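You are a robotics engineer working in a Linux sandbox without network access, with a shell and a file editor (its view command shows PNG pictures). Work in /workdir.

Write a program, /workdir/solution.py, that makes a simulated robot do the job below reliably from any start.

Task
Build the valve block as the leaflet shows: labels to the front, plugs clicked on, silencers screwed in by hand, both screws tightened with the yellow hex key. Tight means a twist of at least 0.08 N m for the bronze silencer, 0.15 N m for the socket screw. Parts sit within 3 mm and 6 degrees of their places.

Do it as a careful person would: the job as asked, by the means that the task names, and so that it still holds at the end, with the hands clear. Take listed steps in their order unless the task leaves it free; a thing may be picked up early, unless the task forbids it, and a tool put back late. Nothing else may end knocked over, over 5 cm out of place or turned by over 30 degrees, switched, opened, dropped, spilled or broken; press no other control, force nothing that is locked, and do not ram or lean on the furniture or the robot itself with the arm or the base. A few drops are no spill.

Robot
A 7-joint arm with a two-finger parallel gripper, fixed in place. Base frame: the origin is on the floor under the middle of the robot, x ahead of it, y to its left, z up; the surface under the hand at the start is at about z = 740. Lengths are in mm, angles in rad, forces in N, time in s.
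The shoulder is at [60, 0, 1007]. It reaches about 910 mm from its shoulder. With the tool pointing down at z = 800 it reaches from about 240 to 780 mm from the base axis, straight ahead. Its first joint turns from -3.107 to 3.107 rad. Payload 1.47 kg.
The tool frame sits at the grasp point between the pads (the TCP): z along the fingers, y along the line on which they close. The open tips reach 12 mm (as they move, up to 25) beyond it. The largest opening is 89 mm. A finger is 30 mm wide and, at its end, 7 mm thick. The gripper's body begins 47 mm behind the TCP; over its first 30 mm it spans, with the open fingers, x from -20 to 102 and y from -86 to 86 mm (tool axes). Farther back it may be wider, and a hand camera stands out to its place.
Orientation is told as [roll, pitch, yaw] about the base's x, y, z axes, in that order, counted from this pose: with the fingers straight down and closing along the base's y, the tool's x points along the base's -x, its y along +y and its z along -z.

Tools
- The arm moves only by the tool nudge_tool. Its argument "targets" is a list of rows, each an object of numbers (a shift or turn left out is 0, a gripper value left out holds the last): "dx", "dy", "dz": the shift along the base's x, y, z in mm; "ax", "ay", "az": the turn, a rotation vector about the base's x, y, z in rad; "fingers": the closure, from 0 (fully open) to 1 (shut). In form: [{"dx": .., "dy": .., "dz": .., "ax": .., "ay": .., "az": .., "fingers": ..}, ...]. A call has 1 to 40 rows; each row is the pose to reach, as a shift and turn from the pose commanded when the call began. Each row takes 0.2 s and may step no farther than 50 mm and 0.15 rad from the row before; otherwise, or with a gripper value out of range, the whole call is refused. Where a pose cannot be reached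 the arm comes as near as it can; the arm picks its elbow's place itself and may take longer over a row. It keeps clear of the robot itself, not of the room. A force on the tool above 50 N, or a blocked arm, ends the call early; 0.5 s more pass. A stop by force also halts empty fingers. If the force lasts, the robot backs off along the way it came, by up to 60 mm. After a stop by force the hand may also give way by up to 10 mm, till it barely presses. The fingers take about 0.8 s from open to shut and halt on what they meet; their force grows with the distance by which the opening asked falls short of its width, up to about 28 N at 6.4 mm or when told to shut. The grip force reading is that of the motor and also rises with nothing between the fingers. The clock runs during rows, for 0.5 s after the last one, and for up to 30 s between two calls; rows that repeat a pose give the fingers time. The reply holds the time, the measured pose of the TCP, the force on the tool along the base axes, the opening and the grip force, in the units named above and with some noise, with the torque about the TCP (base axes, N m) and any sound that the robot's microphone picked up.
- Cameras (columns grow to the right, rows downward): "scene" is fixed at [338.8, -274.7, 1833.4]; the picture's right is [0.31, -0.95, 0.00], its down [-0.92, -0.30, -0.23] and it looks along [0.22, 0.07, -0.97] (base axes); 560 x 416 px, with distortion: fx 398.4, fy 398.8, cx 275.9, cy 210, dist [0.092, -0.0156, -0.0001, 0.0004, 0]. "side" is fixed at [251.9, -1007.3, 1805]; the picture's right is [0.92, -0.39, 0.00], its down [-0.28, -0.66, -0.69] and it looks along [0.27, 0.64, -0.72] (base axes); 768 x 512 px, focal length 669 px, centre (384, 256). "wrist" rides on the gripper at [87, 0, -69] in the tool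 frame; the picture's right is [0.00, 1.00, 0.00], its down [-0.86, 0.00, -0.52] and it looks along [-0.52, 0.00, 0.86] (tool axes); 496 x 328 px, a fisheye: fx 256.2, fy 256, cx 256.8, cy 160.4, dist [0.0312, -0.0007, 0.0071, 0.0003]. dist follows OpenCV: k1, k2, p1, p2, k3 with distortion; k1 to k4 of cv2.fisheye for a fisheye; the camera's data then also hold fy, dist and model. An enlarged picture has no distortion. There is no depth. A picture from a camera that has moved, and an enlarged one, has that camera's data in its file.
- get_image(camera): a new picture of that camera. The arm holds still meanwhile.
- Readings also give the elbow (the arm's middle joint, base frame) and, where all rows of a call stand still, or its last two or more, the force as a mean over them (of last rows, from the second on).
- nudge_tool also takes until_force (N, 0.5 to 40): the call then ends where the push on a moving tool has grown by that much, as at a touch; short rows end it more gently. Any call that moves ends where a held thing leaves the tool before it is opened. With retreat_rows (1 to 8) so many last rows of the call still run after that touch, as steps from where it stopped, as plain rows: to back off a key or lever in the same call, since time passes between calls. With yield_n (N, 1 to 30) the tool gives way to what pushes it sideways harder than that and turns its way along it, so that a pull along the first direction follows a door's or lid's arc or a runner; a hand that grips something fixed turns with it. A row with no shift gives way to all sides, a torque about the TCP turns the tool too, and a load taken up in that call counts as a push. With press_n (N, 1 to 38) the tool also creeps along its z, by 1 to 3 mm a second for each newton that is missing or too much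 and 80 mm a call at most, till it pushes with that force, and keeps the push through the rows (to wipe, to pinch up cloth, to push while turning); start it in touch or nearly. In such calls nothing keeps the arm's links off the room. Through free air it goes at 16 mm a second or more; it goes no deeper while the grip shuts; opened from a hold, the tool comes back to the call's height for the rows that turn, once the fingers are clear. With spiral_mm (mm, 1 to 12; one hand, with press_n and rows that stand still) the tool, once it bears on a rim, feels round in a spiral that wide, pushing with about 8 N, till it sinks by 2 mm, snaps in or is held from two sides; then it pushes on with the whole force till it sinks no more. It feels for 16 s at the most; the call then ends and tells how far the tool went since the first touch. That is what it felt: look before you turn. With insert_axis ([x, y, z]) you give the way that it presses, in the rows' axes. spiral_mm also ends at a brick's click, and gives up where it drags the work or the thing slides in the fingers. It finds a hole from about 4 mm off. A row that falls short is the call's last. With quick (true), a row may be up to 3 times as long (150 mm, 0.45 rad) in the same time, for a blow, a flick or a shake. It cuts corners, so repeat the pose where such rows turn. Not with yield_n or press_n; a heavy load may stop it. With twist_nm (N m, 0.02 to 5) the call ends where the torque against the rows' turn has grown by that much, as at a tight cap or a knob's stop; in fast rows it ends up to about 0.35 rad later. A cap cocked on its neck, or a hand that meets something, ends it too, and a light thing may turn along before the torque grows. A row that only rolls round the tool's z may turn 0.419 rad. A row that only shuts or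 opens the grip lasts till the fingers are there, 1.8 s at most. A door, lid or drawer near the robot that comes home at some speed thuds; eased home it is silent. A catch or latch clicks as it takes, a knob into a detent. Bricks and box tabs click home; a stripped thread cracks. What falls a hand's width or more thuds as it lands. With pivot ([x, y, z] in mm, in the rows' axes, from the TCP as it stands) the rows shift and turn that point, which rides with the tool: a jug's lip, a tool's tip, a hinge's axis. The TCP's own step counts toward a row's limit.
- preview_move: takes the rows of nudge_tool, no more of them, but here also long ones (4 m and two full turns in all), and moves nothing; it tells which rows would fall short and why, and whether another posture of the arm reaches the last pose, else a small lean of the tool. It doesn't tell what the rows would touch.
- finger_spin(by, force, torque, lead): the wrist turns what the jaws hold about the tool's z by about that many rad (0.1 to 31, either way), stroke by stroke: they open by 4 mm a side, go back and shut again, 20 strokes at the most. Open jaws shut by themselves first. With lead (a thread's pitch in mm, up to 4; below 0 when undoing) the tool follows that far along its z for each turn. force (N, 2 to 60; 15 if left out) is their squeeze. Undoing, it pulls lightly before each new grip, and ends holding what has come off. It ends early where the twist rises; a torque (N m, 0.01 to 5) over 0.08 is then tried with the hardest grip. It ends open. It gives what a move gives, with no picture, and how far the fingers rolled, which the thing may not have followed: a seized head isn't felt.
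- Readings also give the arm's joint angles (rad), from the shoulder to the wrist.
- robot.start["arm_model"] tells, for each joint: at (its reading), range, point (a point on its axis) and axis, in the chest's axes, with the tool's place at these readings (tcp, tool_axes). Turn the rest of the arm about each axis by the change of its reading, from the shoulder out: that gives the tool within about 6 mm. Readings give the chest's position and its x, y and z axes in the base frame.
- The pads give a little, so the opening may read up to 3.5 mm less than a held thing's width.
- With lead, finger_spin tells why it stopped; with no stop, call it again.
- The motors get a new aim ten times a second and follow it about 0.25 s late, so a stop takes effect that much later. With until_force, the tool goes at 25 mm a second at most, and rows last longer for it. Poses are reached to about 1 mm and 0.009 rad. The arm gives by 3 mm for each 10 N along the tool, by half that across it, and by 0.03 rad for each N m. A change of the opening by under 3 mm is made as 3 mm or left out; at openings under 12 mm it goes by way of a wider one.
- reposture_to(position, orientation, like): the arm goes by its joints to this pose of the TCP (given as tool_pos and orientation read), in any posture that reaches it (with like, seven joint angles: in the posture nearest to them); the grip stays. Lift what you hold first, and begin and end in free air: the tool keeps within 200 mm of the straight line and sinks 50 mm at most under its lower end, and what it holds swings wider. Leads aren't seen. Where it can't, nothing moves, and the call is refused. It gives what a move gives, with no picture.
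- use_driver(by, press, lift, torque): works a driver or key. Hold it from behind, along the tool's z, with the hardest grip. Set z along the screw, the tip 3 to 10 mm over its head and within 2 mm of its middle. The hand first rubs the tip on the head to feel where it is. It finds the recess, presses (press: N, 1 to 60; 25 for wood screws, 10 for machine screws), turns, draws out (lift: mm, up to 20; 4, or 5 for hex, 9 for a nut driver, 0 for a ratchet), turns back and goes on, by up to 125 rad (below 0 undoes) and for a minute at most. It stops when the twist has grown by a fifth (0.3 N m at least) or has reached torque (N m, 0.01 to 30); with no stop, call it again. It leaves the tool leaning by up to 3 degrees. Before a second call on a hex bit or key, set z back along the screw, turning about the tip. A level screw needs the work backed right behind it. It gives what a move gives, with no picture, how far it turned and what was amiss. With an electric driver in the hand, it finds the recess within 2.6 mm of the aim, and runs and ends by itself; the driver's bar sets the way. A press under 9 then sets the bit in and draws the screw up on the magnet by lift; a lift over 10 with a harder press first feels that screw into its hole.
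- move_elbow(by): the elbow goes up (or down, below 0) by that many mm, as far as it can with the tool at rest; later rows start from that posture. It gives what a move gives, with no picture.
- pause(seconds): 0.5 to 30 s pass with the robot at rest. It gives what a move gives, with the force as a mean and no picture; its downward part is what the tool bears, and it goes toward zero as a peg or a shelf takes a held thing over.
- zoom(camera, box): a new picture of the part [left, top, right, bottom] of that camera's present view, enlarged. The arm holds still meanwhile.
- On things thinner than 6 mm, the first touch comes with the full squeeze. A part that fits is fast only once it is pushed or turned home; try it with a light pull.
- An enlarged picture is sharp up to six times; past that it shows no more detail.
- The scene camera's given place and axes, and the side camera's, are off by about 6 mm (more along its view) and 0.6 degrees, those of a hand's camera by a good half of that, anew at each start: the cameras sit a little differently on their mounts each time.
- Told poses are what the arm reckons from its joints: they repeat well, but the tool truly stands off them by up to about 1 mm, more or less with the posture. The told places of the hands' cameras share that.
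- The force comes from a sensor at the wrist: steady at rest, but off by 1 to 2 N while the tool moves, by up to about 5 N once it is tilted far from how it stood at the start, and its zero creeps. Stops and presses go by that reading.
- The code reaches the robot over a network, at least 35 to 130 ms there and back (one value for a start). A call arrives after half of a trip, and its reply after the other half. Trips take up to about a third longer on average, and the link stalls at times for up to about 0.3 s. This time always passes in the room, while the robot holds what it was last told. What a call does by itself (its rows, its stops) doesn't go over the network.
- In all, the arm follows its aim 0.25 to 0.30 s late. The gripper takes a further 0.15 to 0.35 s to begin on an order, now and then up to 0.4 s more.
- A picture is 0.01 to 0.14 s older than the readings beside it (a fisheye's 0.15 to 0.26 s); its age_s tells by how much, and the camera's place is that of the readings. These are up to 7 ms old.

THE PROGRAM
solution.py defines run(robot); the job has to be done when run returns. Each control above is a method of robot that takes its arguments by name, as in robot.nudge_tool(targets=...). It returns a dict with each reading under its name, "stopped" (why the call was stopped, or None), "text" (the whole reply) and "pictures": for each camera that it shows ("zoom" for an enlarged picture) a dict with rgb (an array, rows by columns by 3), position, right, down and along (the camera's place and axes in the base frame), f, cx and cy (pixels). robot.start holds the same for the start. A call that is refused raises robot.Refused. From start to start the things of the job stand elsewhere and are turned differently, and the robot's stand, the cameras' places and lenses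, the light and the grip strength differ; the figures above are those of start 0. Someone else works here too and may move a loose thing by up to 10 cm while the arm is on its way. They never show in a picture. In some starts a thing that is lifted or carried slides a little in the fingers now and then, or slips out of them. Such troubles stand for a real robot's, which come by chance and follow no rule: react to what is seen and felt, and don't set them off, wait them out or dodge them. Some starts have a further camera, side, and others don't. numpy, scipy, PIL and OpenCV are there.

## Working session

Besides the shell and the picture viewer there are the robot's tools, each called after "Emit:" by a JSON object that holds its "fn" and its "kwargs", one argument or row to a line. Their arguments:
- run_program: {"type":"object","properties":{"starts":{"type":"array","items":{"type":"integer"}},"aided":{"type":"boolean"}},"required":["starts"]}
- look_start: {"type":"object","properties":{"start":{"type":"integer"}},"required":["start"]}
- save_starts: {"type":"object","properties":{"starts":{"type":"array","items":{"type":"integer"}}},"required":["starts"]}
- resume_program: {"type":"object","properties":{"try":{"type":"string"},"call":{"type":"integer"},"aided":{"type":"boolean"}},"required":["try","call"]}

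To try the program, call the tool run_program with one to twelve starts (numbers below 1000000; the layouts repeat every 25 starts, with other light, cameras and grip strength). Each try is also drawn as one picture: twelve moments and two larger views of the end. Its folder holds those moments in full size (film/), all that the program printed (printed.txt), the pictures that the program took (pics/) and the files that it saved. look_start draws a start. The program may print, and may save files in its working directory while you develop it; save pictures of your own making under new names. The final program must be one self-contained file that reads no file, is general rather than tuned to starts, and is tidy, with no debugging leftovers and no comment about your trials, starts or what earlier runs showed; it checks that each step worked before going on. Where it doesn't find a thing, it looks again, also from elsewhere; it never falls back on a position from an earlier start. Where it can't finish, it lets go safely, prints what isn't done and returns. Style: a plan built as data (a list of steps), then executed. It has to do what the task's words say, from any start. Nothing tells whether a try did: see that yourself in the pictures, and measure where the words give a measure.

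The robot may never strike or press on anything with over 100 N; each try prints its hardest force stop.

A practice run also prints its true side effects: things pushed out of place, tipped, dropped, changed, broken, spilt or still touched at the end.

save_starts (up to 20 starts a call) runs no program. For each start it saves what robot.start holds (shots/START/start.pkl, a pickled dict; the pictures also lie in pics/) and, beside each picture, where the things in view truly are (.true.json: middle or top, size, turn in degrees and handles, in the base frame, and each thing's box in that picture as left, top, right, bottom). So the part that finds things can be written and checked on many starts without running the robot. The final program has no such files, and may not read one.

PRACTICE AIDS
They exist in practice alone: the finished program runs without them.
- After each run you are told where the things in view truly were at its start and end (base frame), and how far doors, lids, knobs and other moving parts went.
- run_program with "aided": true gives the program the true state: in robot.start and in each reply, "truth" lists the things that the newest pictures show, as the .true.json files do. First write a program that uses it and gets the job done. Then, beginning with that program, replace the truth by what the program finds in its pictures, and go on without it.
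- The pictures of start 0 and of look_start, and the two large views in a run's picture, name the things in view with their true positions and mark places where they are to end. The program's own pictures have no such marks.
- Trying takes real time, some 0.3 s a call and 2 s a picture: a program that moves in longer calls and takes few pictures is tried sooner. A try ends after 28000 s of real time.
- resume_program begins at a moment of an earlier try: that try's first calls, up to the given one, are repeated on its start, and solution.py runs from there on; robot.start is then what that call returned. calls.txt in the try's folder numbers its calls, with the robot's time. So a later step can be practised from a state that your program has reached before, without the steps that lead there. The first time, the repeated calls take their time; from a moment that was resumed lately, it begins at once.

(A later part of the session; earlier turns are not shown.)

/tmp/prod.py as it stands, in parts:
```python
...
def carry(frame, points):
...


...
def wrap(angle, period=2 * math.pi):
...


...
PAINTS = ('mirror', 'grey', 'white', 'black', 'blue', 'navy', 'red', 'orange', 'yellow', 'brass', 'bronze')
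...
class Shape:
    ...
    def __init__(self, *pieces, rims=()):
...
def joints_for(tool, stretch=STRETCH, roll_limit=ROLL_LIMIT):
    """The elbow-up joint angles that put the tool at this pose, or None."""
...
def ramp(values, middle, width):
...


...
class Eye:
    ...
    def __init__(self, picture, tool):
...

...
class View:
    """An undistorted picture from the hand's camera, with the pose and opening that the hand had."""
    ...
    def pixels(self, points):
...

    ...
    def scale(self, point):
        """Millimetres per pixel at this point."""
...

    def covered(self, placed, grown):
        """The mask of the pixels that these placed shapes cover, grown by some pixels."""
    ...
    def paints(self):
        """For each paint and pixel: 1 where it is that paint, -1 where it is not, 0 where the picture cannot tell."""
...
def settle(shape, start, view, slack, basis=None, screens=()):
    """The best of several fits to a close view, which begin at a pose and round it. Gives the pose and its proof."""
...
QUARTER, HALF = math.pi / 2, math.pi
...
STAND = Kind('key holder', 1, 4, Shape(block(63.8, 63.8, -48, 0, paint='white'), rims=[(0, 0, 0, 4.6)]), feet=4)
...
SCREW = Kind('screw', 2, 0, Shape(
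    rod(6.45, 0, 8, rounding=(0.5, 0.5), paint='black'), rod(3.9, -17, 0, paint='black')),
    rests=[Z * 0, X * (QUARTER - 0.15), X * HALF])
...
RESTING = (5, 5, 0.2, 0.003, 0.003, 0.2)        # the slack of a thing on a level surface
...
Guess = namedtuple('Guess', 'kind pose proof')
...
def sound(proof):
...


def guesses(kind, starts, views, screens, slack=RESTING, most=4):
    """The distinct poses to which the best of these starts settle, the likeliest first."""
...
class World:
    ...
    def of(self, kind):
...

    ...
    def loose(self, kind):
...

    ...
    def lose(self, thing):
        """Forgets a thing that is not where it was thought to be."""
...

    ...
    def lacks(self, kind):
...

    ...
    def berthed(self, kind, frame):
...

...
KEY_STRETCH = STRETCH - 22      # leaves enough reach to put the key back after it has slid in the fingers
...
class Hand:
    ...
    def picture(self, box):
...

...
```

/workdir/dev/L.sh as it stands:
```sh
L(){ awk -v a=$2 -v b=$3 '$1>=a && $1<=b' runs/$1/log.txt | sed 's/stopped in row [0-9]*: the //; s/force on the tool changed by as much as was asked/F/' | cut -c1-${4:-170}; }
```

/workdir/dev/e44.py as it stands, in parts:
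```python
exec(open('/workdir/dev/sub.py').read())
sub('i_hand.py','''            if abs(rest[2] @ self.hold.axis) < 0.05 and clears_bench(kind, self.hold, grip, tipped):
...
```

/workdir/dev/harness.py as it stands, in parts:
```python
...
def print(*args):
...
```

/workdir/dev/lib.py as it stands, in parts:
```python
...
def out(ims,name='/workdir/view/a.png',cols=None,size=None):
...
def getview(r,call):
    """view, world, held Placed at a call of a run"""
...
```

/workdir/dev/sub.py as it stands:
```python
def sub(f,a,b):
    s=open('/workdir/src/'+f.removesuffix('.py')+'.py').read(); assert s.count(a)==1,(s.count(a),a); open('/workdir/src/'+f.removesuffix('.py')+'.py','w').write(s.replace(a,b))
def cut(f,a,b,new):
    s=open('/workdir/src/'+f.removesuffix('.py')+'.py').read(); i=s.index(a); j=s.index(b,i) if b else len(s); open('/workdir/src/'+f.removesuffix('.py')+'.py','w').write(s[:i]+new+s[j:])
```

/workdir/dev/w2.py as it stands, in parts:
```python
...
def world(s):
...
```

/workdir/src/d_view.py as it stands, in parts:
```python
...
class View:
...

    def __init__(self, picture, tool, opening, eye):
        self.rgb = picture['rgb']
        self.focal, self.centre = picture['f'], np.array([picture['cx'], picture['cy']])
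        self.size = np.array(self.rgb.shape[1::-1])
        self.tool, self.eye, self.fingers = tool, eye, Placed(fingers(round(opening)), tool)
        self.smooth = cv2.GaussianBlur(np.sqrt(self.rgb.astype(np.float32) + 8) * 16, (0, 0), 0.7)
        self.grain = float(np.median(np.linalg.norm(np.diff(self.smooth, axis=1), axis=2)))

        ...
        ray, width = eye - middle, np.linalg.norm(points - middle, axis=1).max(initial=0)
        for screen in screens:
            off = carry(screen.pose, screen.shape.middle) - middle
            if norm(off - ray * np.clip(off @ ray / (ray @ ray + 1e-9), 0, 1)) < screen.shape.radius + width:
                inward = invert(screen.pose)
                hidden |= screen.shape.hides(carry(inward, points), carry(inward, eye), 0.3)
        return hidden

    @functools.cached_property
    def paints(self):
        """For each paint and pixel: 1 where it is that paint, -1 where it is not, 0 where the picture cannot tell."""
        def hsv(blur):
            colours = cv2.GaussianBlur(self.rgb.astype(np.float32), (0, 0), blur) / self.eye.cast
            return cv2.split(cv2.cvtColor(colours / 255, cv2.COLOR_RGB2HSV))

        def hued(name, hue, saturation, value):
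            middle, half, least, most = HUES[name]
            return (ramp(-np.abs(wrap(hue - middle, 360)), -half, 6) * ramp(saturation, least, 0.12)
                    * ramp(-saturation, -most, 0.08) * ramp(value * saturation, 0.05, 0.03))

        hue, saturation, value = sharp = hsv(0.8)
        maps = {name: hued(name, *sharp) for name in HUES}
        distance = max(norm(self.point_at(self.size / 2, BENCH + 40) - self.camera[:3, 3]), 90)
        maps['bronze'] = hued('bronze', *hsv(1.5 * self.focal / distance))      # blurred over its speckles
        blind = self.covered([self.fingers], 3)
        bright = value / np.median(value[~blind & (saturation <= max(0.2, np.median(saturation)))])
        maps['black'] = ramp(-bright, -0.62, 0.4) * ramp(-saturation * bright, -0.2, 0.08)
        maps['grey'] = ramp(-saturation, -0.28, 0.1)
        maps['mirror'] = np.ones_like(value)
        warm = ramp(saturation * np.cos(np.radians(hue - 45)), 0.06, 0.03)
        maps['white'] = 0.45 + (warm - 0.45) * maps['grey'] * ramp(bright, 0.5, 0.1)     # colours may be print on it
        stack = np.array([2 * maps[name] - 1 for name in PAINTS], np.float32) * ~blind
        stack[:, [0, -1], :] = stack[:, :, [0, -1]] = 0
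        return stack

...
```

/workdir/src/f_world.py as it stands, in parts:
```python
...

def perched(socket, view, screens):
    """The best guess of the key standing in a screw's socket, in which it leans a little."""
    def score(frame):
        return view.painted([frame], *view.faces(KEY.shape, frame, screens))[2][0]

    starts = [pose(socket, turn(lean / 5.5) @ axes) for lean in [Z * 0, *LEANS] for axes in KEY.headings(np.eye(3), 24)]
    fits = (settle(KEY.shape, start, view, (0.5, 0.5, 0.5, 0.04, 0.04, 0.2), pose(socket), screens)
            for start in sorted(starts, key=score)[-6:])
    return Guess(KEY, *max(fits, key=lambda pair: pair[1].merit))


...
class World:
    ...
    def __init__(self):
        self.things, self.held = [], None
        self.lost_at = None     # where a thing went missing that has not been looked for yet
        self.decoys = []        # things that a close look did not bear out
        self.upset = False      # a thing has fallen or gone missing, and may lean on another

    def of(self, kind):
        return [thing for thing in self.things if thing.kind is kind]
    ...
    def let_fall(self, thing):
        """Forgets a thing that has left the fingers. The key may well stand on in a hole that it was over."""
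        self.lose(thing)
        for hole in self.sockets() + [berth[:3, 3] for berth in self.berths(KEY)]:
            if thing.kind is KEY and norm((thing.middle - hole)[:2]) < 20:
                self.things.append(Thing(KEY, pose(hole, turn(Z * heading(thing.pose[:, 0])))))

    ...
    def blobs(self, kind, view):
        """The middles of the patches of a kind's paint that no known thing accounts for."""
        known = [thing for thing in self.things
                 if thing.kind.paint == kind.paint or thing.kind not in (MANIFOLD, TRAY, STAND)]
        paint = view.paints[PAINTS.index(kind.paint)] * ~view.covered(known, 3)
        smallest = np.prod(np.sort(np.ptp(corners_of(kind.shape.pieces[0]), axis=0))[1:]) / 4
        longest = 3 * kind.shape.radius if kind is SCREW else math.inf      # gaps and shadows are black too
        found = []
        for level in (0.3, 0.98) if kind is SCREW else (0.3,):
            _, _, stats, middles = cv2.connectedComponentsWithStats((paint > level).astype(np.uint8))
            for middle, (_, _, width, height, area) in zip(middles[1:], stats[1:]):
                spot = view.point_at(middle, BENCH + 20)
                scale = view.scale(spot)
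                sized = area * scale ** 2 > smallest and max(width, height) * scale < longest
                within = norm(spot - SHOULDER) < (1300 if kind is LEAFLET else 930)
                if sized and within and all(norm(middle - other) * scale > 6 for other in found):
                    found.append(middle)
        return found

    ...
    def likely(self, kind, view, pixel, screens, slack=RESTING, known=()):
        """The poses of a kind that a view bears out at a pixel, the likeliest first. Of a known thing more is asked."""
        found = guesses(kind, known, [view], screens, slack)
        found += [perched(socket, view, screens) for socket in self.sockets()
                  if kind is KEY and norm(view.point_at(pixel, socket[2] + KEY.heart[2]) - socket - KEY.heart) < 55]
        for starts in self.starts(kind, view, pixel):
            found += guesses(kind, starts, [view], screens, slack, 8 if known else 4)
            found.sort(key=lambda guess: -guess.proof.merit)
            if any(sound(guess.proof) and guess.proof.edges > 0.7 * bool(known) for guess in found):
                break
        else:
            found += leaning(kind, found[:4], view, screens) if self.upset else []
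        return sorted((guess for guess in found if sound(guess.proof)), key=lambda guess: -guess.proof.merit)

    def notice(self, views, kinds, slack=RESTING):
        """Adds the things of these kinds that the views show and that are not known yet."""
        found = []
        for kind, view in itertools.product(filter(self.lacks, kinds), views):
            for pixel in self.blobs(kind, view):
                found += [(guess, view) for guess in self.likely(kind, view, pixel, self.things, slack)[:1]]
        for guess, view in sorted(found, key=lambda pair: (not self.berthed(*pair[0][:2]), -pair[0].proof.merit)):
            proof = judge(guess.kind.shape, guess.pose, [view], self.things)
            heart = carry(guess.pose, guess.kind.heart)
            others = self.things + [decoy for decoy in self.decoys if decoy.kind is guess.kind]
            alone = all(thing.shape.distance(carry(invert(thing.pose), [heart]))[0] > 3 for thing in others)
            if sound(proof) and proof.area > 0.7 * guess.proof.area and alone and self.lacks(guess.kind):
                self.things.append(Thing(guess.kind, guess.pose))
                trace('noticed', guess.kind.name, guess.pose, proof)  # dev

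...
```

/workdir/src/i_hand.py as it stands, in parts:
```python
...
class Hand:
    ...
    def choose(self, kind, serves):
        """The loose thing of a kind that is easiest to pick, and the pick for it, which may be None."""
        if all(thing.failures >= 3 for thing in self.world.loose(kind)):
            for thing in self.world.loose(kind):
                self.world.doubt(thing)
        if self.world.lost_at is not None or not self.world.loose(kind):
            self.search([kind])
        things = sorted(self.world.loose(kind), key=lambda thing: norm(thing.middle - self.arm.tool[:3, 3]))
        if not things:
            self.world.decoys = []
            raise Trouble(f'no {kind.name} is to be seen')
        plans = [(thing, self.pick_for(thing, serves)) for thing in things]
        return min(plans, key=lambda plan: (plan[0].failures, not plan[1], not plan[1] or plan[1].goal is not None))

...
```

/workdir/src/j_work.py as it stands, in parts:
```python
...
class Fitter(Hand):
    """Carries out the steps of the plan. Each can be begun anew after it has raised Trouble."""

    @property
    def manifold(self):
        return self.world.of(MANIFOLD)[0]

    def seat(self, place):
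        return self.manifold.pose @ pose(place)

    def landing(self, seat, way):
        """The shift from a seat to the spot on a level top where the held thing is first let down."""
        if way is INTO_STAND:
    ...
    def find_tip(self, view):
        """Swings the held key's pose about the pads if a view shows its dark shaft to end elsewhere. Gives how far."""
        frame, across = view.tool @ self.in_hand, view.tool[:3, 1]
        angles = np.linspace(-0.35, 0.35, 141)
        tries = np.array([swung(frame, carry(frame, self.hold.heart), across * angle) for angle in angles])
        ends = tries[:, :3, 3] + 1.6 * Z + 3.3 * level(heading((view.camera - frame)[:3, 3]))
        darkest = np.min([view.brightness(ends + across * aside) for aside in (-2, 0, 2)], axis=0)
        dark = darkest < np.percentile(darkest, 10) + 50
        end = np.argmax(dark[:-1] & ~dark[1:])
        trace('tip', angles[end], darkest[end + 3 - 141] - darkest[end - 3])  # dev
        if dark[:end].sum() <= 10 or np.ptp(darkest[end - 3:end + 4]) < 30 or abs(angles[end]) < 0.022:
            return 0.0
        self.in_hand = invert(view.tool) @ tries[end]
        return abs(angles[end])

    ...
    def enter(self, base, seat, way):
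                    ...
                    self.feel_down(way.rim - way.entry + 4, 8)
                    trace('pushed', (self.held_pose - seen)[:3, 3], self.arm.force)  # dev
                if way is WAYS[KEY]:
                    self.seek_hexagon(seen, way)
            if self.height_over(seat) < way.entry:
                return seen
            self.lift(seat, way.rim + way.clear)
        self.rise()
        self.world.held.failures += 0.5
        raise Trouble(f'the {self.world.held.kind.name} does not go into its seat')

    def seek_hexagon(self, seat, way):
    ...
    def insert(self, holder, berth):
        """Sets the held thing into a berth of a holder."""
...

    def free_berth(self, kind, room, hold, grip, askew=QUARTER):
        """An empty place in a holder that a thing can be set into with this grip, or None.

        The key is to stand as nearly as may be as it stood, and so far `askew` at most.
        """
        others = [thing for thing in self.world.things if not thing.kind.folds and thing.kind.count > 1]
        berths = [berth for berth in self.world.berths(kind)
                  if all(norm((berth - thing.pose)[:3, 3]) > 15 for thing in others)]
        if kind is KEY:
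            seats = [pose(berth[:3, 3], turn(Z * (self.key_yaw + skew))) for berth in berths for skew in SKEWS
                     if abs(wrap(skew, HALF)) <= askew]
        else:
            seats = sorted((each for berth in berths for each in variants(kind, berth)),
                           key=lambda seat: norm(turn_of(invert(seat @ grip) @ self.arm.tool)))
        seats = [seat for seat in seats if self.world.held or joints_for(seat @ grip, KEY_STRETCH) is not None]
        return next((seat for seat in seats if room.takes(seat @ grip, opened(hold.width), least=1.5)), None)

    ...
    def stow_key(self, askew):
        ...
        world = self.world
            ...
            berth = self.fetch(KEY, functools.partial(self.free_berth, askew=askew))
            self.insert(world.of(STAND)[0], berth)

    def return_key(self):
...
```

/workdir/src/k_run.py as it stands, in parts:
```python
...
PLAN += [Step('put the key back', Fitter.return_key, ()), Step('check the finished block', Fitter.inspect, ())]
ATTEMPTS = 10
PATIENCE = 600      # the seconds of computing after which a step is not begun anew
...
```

```bash
cd /workdir; cat > /tmp/e1.py <<'E'
exec(open('/workdir/dev/sub.py').read())
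sub('j_work',"""        if dark[:end].sum() <= 10 or np.ptp(darkest[end - 3:end + 4]) < 30 or abs(angles[end]) < 0.022:
""","""        rival = np.ptp(darkest[np.abs(angles) < 0.05]) * (abs(angles[end]) > 0.08)     # the shaft may glint
        if dark[:end].sum() <= 10 or np.ptp(darkest[end - 3:end + 4]) < max(rival, 30) or abs(angles[end]) < 0.022:
""")
sub('j_work',"""                     if abs(wrap(skew, HALF)) <= askew]
""","""                     if abs(wrap(skew, HALF)) <= askew]
            seats = [seat for seat in seats if joints_for(seat @ grip, KEY_STRETCH + 8 * bool(self.world.held)) is not None]
""")
sub('j_work',"""        seats = [seat for seat in seats if self.world.held or joints_for(seat @ grip, KEY_STRETCH) is not None]
""","")
sub('j_work',"""            self.insert(world.of(STAND)[0], berth)
""","""            world.held.failures += 0.5
            self.insert(world.of(STAND)[0], berth)
""")
E
grep -n "free_berth" src/*.py; . dev/L.sh; L 041_start323 395 720 200 | grep -v " base \| over " | head -150
```

```text
src/j_work.py:171:    def free_berth(self, kind, room, hold, grip, askew=QUARTER):
src/j_work.py:193:        berth = self.free_berth(kind, room, self.hold, grip) if self.world.held.failures < 3 else None
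src/j_work.py:414:            berth = self.fetch(KEY, functools.partial(self.free_berth, askew=askew))
 396  764.5 measured clamp bar [0.07 0.03 0.01] [-0.58  0.6   0.16][-0.007 -0.003  0.005] P(a4305 s1.00 p1.00 e0.98 m941)
 396  764.5 ==== step 16 start the left screw in its post cpu 109
 399  769.0 examined screw <[ 478.8 -415.8  766. ] yaw -3.02 zz 1.00> P(a178 s1.00 p0.99 e0.99 m91) [(1, 0), (1, 0), (1, 0)]
 399  769.0 pick screw <[ 478.8 -415.8  766. ] yaw 2.95 zz 1.00> 13 <[ 0.  0. 27.] yaw 1.57 zz -1.00> None
 402  774.0 before closing P(a182 s1.00 p0.99 e0.97 m89) 0.103
 404  777.0 >> held thing left the tool
 405  778.0 !! start the left screw in its post: the screw slipped out of the fingers
 411  789.5 noticed screw <[ 602.3 -228.8  752.3] yaw -0.38 zz 0.15> P(a84 s0.45 p0.74 e0.87 m30)
 413  816.0 examined screw <[ 494.3 -454.9  766.1] yaw -0.13 zz 1.00> P(a178 s1.00 p0.98 e0.98 m90) [(0, 0), (0, 0), (1, 0)]
 413  816.0 pick screw <[ 494.3 -454.9  766.1] yaw 2.95 zz 1.00> 13 <[ 0.  0. 27.] yaw 1.57 zz -1.00> None
 416  821.0 before closing P(a182 s1.00 p0.98 e0.98 m89) 0.037
 420  831.7 held 1 [-0.73 -0.1  -0.52][-0.011 -0.075 -0.003] P(a231 s0.97 p0.92 e0.46 m11) P(a223 s0.97 p0.96 e0.71 m63)
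 423  836.4 rim 3.538 None
 424  836.4 held 0 [-0.01 -0.01 -0.03][0.001 0.007 0.   ] P(a224 s0.97 p0.94 e0.71 m62) P(a224 s0.97 p0.94 e0.71 m62)
 427  842.2 tap [0. 0. 0.] [0.13 0.65 9.28] [ 0.  -0.4  0.3]
 427  842.2 home 9.287 False
 429  849.0 wind 3.000 0.015 [ 2.9 -2.  -0.8] None
 432  851.2 measured screw [ 0.44  0.99 -0.01] [ 1.98  0.14 -0.3 ][-0.001  0.    -0.004] P(a195 s1.00 p0.68 e0.98 m82)
 432  851.2 ==== step 17 run the left screw down cpu 141
 435  857.0 measured screw [ 0.38  0.8  -0.02] [-0.06 -0.29  5.82][ 0.    -0.001  0.002] P(a195 s1.00 p0.87 e0.92 m79)
 440  868.8 wind 3.796 -0.000 [-0.3 -1.4  1.6] None
 445  882.6 wind 3.796 0.032 [ 2.1 -2.9  0. ] None
 450  896.2 wind 3.796 0.011 [ 2.2 -3.7 -0.1] None
 455  910.6 wind 3.796 -0.009 [ 0.5 -1.4 -2.2] None
 460  925.9 wind 3.796 -0.030 [ 0.6 -1.6 -2. ] None
 465  941.2 wind 3.796 0.022 [ 1.9 -3.   0. ] None
 470  951.3 wind 1.466 -0.019 [ 2.4 -0.6  0.3] None
 475  956.9 measured screw [ 0.34  0.68 -0.  ] [-0.04 -0.18  0.87][ 0.    -0.001  0.004] P(a181 s1.00 p0.81 e0.97 m83)
 475  956.9 ==== step 18 start the right screw in its post cpu 142
 482  987.4 !! start the right screw in its post: the screw is not where it was
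 506 1023.1 noticed screw <[ 689.3 -146.3  757. ] yaw -0.21 zz 1.00> P(a162 s1.00 p0.76 e0.71 m29)
 512 1050.3 !! start the right screw in its post: the screw is not where it was
 536 1086.3 noticed screw <[ 683.2 -183.1  763. ] yaw -0.04 zz 1.00> P(a119 s1.00 p0.74 e0.60 m12)
 543 1113.7 !! start the right screw in its post: the screw is not where it was
 555 1136.2 noticed screw <[478.5 452.5 746.3] yaw 1.63 zz 0.15> P(a262 s1.00 p0.97 e0.47 m19)
 561 1146.7 !! start the right screw in its post: the screw is not where it was
 571 1164.8 noticed screw <[851.   59.6 746.3] yaw 1.45 zz 0.15> P(a179 s1.00 p0.64 e0.69 m39)
 578 1178.8 !! start the right screw in its post: the screw is not where it was
 602 1211.1 noticed screw <[ 690.4 -184.2  752.3] yaw -0.10 zz 0.15> P(a123 s1.00 p0.75 e0.60 m16)
 609 1234.5 !! start the right screw in its post: the screw is not where it was
 629 1266.0 noticed screw <[ 688.3 -217.2  752.3] yaw -0.11 zz 0.15> P(a199 s1.00 p0.74 e0.62 m30)
 636 1284.8 !! start the right screw in its post: the screw is not where it was
 662 1327.3 noticed screw <[688.9 -88.9 752.3] yaw -3.14 zz 0.15> P(a123 s0.51 p0.63 e0.78 m33)
 669 1345.6 !! start the right screw in its post: the screw is not where it was
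 672 1352.1 noticed screw <[ 481.  -323.4  746.3] yaw 0.54 zz 0.15> P(a255 s1.00 p0.74 e0.59 m36)
 678 1364.8 !! start the right screw in its post: the screw is not where it was
 685 1374.9 noticed screw <[ 513.7 -412.3  746.3] yaw -2.63 zz 0.15> P(a195 s1.00 p0.83 e0.61 m32)
 688 1385.2 examined screw <[ 514.7 -418.6  746.3] yaw 0.70 zz 0.15> P(a67 s1.00 p0.99 e0.93 m44) [(3, 0), (30, 39), (34, 36), (37, 35), (39, 16)]
 691 1408.1 examined screw <[ 517.  -420.5  748. ] yaw -0.10 zz -1.00> P(a214 s1.00 p0.99 e0.60 m38) [(0, 28), (1, 28)]
 695 1419.1 examined screw <[ 508.1 -408.5  748.1] yaw 0.70 zz -1.00> P(a189 s1.00 p1.00 e0.54 m17) [(0, 0), (5, 0)]
 695 1419.1 !! start the right screw in its post: there is no way to get at the screw
 698 1433.4 !! Not done from step 18 start the right screw in its post
```

```bash
cd /workdir; python3 /tmp/e1.py; cat > dev/s2.py <<'E'
exec(open('/workdir/dev/lib.py').read())
r='041_start323'; ims=[]
v,W,_=getview(r,691); true=[t for t in W.loose(SCREW)][0].pose
for c in (408,411,682,685,688,691):
    v,W,_=getview(r,c); W.things=[t for t in W.things if t.fixed or t.kind is not SCREW]; W.upset=True
    col=cv2.GaussianBlur(v.rgb.astype(np.float32),(0,0),0.8)/v.eye.cast
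    h,s,val=cv2.split(cv2.cvtColor(col/255,cv2.COLOR_RGB2HSV)); blind=v.covered([v.fingers],3)
    b=val/np.median(val[~blind&(s<=max(0.2,np.median(s)))])
    px=v.pixels(carry(true,SCREW.heart)); sc=v.scale(true[:3,3]); n=int(45/sc)
    x,y=np.round(px).astype(int); print(c,px,sc,b[np.clip(y,0,b.shape[0]-1),np.clip(x,0,b.shape[1]-1)])
    bp=np.pad(b,n+600,constant_values=1)[y+600:y+600+2*n,x+600:x+600+2*n]
    ims.append(cv2.applyColorMap((np.clip(bp,0,1)*255).astype(np.uint8),cv2.COLORMAP_TURBO)[...,::-1])
out(ims,cols=3,size=400)
E
python3 dev/s2.py
```

```text
408 [309.14008513 286.01973346] 0.6706133985001167 0.32727295
411 [192.55864856 270.27227069] 0.6621255363974548 0.4081717
682 [298.64151473 376.4006521 ] 0.8328539742438851 0.16926095
685 [171.74036344 118.39615962] 0.5069835517643277 0.34018838
688 [213.32452065 246.14664069] 0.14776218359896265 0.3228657
691 [254.78135385 220.16800255] 0.1477892532402188 0.17162588
```

View /workdir/view/a.png

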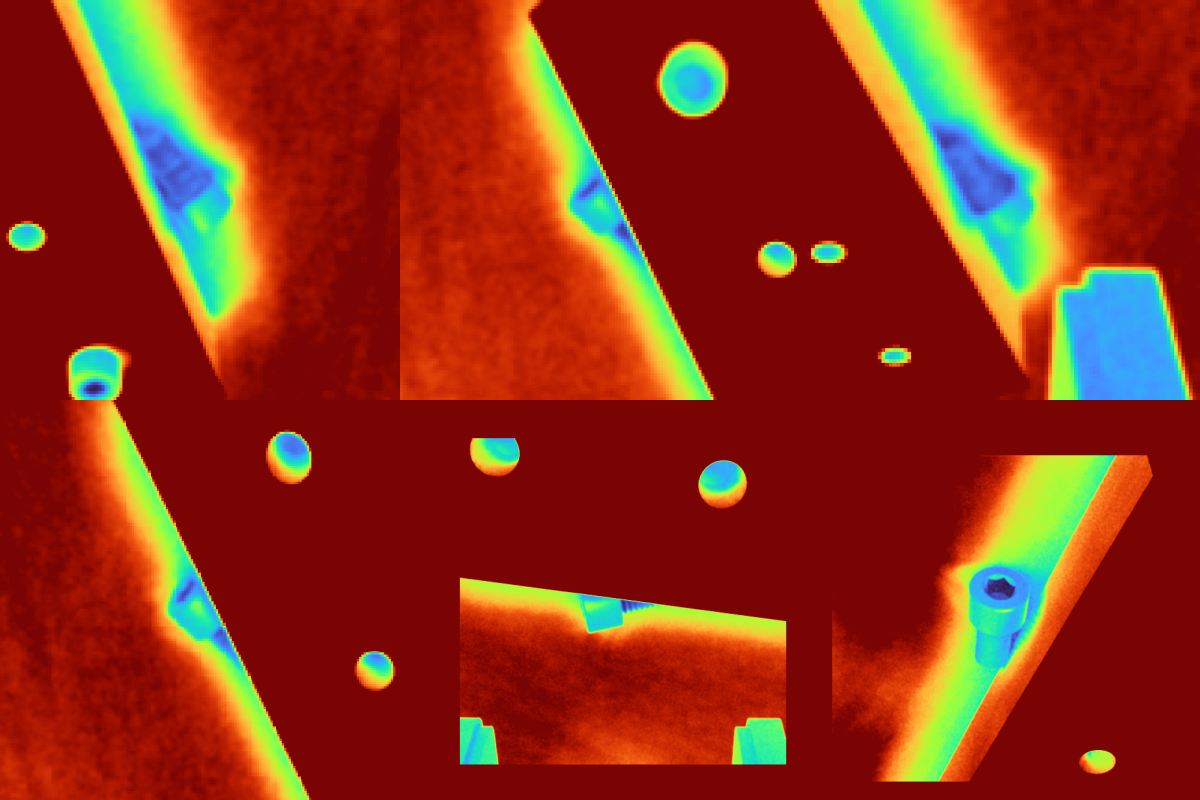

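```bash
cd /workdir; head -20 src/a_geom.py; cat > /tmp/e2.py <<'E'
exec(open('/workdir/dev/sub.py').read())
sub('d_view',"""    def __init__(self, picture, tool, opening, eye):
        self.rgb = picture['rgb']
""","""    def __init__(self, picture, tool, opening, eye, dusk=0.62):
        self.picture, self.opening, self.rgb = picture, opening, picture['rgb']
        self.dusk = dusk        # the share of the bench's brightness under which a grey counts as black
""")
sub('d_view',"""    @property
    def camera(self):""","""    @functools.cached_property
    def shaded(self):
        \"\"\"The same view, with only what is darker than a shadow taken for black.\"\"\"
        return View(self.picture, self.tool, self.opening, self.eye, 0.38)

    @property
    def camera(self):""")
sub('d_view',"ramp(-bright, -0.62, 0.4) *","ramp(-bright, -self.dusk, 0.645 * self.dusk) *")
sub('f_world',"""        paint = view.paints[PAINTS.index(kind.paint)] * ~view.covered(known, 3)
""","""        free, paint = ~view.covered(known, 3), PAINTS.index(kind.paint)
        masks = [view.paints[paint] > 0.3]
        masks += [view.paints[paint] > 0.98] if kind is SCREW else []
        masks += [view.shaded.paints[paint] > 0.6] if kind is SCREW and self.upset else []
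""")
sub('f_world',"""        for level in (0.3, 0.98) if kind is SCREW else (0.3,):
            _, _, stats, middles = cv2.connectedComponentsWithStats((paint > level).astype(np.uint8))
""","""        for mask in masks:
            _, _, stats, middles = cv2.connectedComponentsWithStats((mask & free).astype(np.uint8))
""")
sub('f_world',"""            found += guesses(kind, starts, [view], screens, slack, 8 if known else 4)
""","""            found += guesses(kind, starts, [view], screens, slack, 8 if known else 4)
            found += in_shadow(kind, starts, known, view, screens) if kind is SCREW and self.upset else []
""")
sub('f_world',"""def perched(""","""def in_shadow(kind, starts, known, view, screens):
    \"\"\"Guesses of a black thing that may lie in a shadow, from which its paint hardly stands out.\"\"\"
    frames = [*known, *(guess.pose for guess in guesses(kind, starts, [view.shaded], screens))]
    return [Guess(kind, *settle(kind.shape, frame, view, RESTING, screens=screens)) for frame in frames]


def perched(""")
E
python3 /tmp/e2.py; python3 dev/s1.py
```

```text
"""Builds the valve block: silencers, valves, blanking block, plugs, clamp bar and screws.

Lengths are in mm, angles in rad. A pose is a 4 x 4 matrix. The job is the list PLAN at the end of the file.
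"""
import functools
import itertools
import math
import time
from collections import namedtuple

import cv2
import numpy as np
from scipy.optimize import least_squares
from scipy.spatial.transform import Rotation

# ---------------------------------------------------------------- poses

X, Y, Z = np.eye(3)


[[  -0.76141521    0.07571565    0.64382763  514.69532439]
 [  -0.64764628   -0.13221039   -0.75038304 -418.63991196]
 [   0.02830496   -0.98832563    0.14970396  746.28340665]
 [   0.            0.            0.            1.        ]]
408 [ 514.  -418.9  746.3] [253.84   1.     1.     0.72  78.9 ] blobs [array([ 442., -313.]), array([ 444., -348.]), array([ 461., -390.]), array([ 495., -480.]), array([ 510., -414.])]
    [(array([ 509., -412.,  746.]), np.float64(0.15), array([ 1.  ,  0.81, 84.68])), (array([ 510., -414.,  746.]), np.float64(0.15), array([ 1.  ,  0.66, 51.64])), (array([ 510., -414.,  746.]), np.float64(0.15), array([ 1.  ,  0.65, 50.55]))] 0.8740682601928711
682 [ 514.9 -418.5  746.3] [254.21   1.     1.     0.74  93.46] blobs [array([ 601., -222.]), array([ 445., -356.]), array([ 461., -399.])]
    [(array([ 511., -411.,  746.]), np.float64(0.15), array([ 1.  ,  0.63, 62.45])), (array([ 512., -414.,  746.]), np.float64(0.15), array([ 1.  ,  0.65, 56.27])), (array([ 512., -414.,  746.]), np.float64(0.15), array([ 1.  ,  0.63, 52.09]))] 0.703791618347168
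685 [ 514.9 -418.2  746.3] [131.18   1.     0.97   0.81  52.78] blobs [array([ 495., -450.]), array([ 604., -227.]), array([ 604., -194.]), array([ 604., -160.]), array([ 518., -419.])]
    [(array([ 515., -418.,  746.]), np.float64(0.15), array([ 0.96,  0.84, 56.61])), (array([ 515., -418.,  746.]), np.float64(0.15), array([ 0.96,  0.8 , 52.04])), (array([ 515., -423.,  746.]), np.float64(0.15), array([ 0.99,  0.75, 42.12]))] 0.9404284954071045
688 [ 514.7 -418.6  746.3] [66.88  1.    0.99  0.89 43.11] blobs [array([ 481., -413.]), array([ 519., -419.])]
    [(array([ 515., -419.,  746.]), np.float64(0.15), array([ 0.99,  0.91, 45.75])), (array([ 515., -419.,  746.]), np.float64(0.15), array([ 0.99,  0.93, 44.15])), (array([ 514., -423.,  746.]), np.float64(0.15), array([ 0.98,  0.65, 15.85]))] 0.9708957672119141
691 [ 514.9 -418.1  746.3] [248.72   1.     0.99   0.85 101.18] blobs [array([ 515., -422.])]
    [(array([ 515., -418.,  746.]), np.float64(0.15), array([  0.99,   0.85, 102.12])), (array([ 515., -418.,  746.]), np.float64(0.15), array([  0.99,   0.85, 102.12])), (array([ 515., -418.,  746.]), np.float64(0.15), array([  0.99,   0.85, 101.07]))] 1.7360846996307373
695 [ 514.9 -418.5  746.3] [250.4    1.     0.99   0.87 117.83] blobs [array([ 509., -410.])]
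    [(array([ 513., -416.,  746.]), np.float64(0.15), array([ 1.  ,  0.6 , 50.64])), (array([ 509., -411.,  748.]), np.float64(-1.0), array([ 1.  ,  0.59, 41.49])), (array([ 509., -416.,  746.]), np.float64(0.15), array([ 1.  ,  0.6 , 33.32]))] 1.712254285812378
```

```bash
cd /workdir; grep -h "noticed screw" runs/03[3-9]_*/log.txt runs/04*/log.txt | grep -v "zz 1.00" | awk '{print $1,$6,$7,$8,$11,$12,$13,$14,$15,$16,$17,$18}' | sort -k8 | head -70
```

```text
644 -30.7 752.3] yaw 0.15> P(a67 s1.00 p0.63 e0.76 m30)  
662 -88.9 752.3] yaw 0.15> P(a123 s0.51 p0.63 e0.78 m33)  
571 59.6 746.3] yaw 0.15> P(a179 s1.00 p0.64 e0.69 m39)  
70 -40.6 746.3] yaw 0.15> P(a256 s1.00 p0.90 e0.84 m109)  
71 40.5 746.3] yaw 0.15> P(a254 s1.00 p0.96 e0.84 m115)  
555 452.5 746.3] yaw 0.15> P(a262 s1.00 p0.97 e0.47 m19)  
411 602.3 -228.8 752.3] zz 0.15> P(a84 s0.45 p0.74 e0.87 m30) 
571 493.5 -300.5 746.3] zz 0.15> P(a192 s0.77 p0.82 e0.51 m14) 
674 682.4 -201.2 752.3] zz 0.15> P(a47 s1.00 p0.71 e0.75 m20) 
672 481. -323.4 746.3] zz 0.15> P(a255 s1.00 p0.74 e0.59 m36) 
629 688.3 -217.2 752.3] zz 0.15> P(a199 s1.00 p0.74 e0.62 m30) 
602 690.4 -184.2 752.3] zz 0.15> P(a123 s1.00 p0.75 e0.60 m16) 
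629 554.1 -410.2 746.3] zz 0.15> P(a169 s1.00 p0.80 e0.92 m71) 
685 513.7 -412.3 746.3] zz 0.15> P(a195 s1.00 p0.83 e0.61 m32) 
1199 603.3 -190.8 746.3] zz 0.15> P(a250 s1.00 p0.89 e0.79 m78) 
413 447.8 -349.9 746.3] zz 0.15> P(a259 s1.00 p0.91 e0.77 m97) 
378 677.2 -355.8 746.3] zz 0.15> P(a255 s1.00 p0.91 e0.79 m98) 
422 520.6 -173.4 746.3] zz 0.15> P(a257 s1.00 p0.93 e0.81 m105) 
1090 508. -312.9 746.3] zz 0.15> P(a249 s1.00 p0.95 e0.63 m52) 
1169 541.7 -216.4 746.3] zz 0.15> P(a236 s1.00 p0.95 e0.89 m113) 
1077 634.9 -254.6 746.3] zz 0.15> P(a259 s1.00 p0.96 e0.85 m101) 
597 643.2 -467.1 746.3] zz 0.15> P(a242 s1.00 p0.96 e0.89 m127) 
367 642.9 -333.7 746.3] zz 0.15> P(a205 s1.00 p0.98 e0.93 m103) 
```

```bash
cd /workdir; cat > /tmp/e3.py <<'E'
exec(open('/workdir/dev/sub.py').read())
sub('j_work',"""            seats = [seat for seat in seats if joints_for(seat @ grip, KEY_STRETCH + 8 * bool(self.world.held)) is not None]
        else:
""","""            stretch = KEY_STRETCH + 8 * bool(self.world.held)
            seats = [seat for seat in seats if joints_for(seat @ grip, stretch) is not None]
        else:
""")
sub('f_world',"""        self.upset = False      # a thing has fallen or gone missing, and may lean on another
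""","""        self.upset = False      # a thing has fallen or gone missing, and may lean on another
        self.choosy = True      # a faint likeness of a screw is passed over, till a whole search has failed
""")
sub('f_world',"""        self.lose(thing)
        for hole in""","""        self.lose(thing)
        self.choosy = True
        for hole in""")
sub('f_world',"""            if sound(proof) and proof.area > 0.7 * guess.proof.area and alone and self.lacks(guess.kind):
""","""            faint = self.choosy and guess.kind is SCREW and proof.merit < 45 and not self.berthed(SCREW, guess.pose)
            if sound(proof) and proof.area > 0.7 * guess.proof.area and alone and not faint and self.lacks(guess.kind):
""")
sub('i_hand',"""            self.world.decoys = []
""","""            self.world.decoys, self.world.choosy = [], False
""")
sub('k_run',"ATTEMPTS = 10","ATTEMPTS = 16")
E
python3 /tmp/e3.py; python3 dev/build.py prod; python3 dev/k23.py 2>&1 | head -8; grep -h "noticed screw" runs/04*/log.txt | grep "zz 1.00" | awk '{print $NF}' | tr -d 'm)' | sort -n | tr '\n' ' '; cat dev/build.py
```

```text
2202 lines
unused: [] []
long lines: 0
[-0.311  0.225 -0.194  1.953  0.637  0.574  2.098] [-0.49015756  0.21875581  0.          1.96079801  0.57183932  0.55189586  2.13771968]
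[ 700.4709606  -489.37194457  792.01317233] -1.8008367120118163 Hold(axis=array([0., 1., 0.]), width=16, heart=(0, 0, 97), reach=9, least=3) [[ 0.84 -0.   -0.54 49.53]
 [ 0.   -1.   -0.    0.04]
 [-0.54 -0.01 -0.84 99.23]
 [ 0.    0.    0.    1.  ]]
2.96234859516777
0 [ 689. -488.  858.] [-0.71  1.    0.    1.03  0.47  0.67  2.3 ] 618 0.5691744379462067
44 [ 689. -488.  902.] [-0.72  0.95  0.    1.    0.43  0.75  2.35] 622 0.5691744379462067
12 29 35 60 62 64 65 66 66 66 67 67 67 67 67 67 68 68 68 68 69 69 70 70 70 70 70 70 72 73 73 73 79 80 81 82 83 83 83 84 84 84 84 84 84 85 86 86 87 87 103 """build.py [prod] | [last=N] [resume=RUN:STEP] [skip=a,b]"""
import sys,glob,subprocess
a=dict(x.split('=') if '=' in x else (x,1) for x in sys.argv[1:])
s=''.join(open(f).read() for f in sorted(glob.glob('/workdir/src/*.py')))
if 'prod' in a:
    s=''.join(l for l in s.splitlines(True) if not l.rstrip().endswith('# dev')); assert 'trace' not in s
else:
    r=a.get('resume'); r=r and (r.split(':')[0],int(r.split(':')[1]))
    s+='\nRESUME, LAST, SKIP = %r, %s, (%s)\n'%(r,a.get('last'),a['skip']+',' if 'skip' in a else '')+open('/workdir/dev/harness.py').read()
    if 'exp' in a: s+=open(a['exp']).read()
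    if r:
        import pickle; print('resume at call',pickle.load(open('/workdir/runs/%s/state%02d.pkl'%r,'rb'))['calls'])
open(a.get('out','/workdir/solution.py'),'w').write(s); compile(s,'s','exec'); print(len(s.splitlines()),'lines')
import ast,builtins,symtable,re
top=symtable.symtable(s,'s','exec'); G={x.get_name() for x in top.get_symbols() if x.is_assigned() or x.is_imported() or x.is_namespace()}|set(dir(builtins))
used=set()
def walk(t):
    for x in t.get_symbols():
        if x.is_referenced() and (x.is_global() or t is top):
            used.add(x.get_name())
            if x.get_name() not in G: print('UNDEFINED',x.get_name(),'in',t.get_name())
    for c in t.get_children(): walk(c)
walk(top)
tree=ast.parse(s); attrs={n.attr for n in ast.walk(tree) if isinstance(n,ast.Attribute) and isinstance(n.ctx,ast.Load)}
defs={n.name for n in ast.walk(tree) if isinstance(n,ast.FunctionDef)}|{n.attr for n in ast.walk(tree) if isinstance(n,ast.Attribute) and isinstance(n.ctx,ast.Store)}
for n in ast.walk(tree):
    if isinstance(n,ast.Attribute) and ast.unparse(n.value) in('self','self.arm','self.world','arm','world','view','room') and n.attr not in defs and n.attr not in('__dict__',): print('NO ATTR',ast.unparse(n))
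if 'prod' in a:
    print('unused:',sorted((G-set(dir(builtins)))-used-{'run'}),sorted(n.name for c in tree.body if isinstance(c,ast.ClassDef) for n in c.body if isinstance(n,ast.FunctionDef) and n.name not in attrs and n.name[0]!='_'))
    print('long lines:',sum(len(l)>120 for l in s.splitlines()))
```

```bash
cd /workdir; python3 dev/build.py; tail -5 solution.py; grep -c "x9" solution.py
```

```text
2290 lines
            if not carry_out(fitter, step):
                fitter.leave(); print('Not done from step', number, step.words); return
        pickle.dump(_state(fitter), open('state%02d.pkl' % (number + 1), 'wb')); print('done')
    except Exception:
        trace(traceback.format_exc()); raise
0
```

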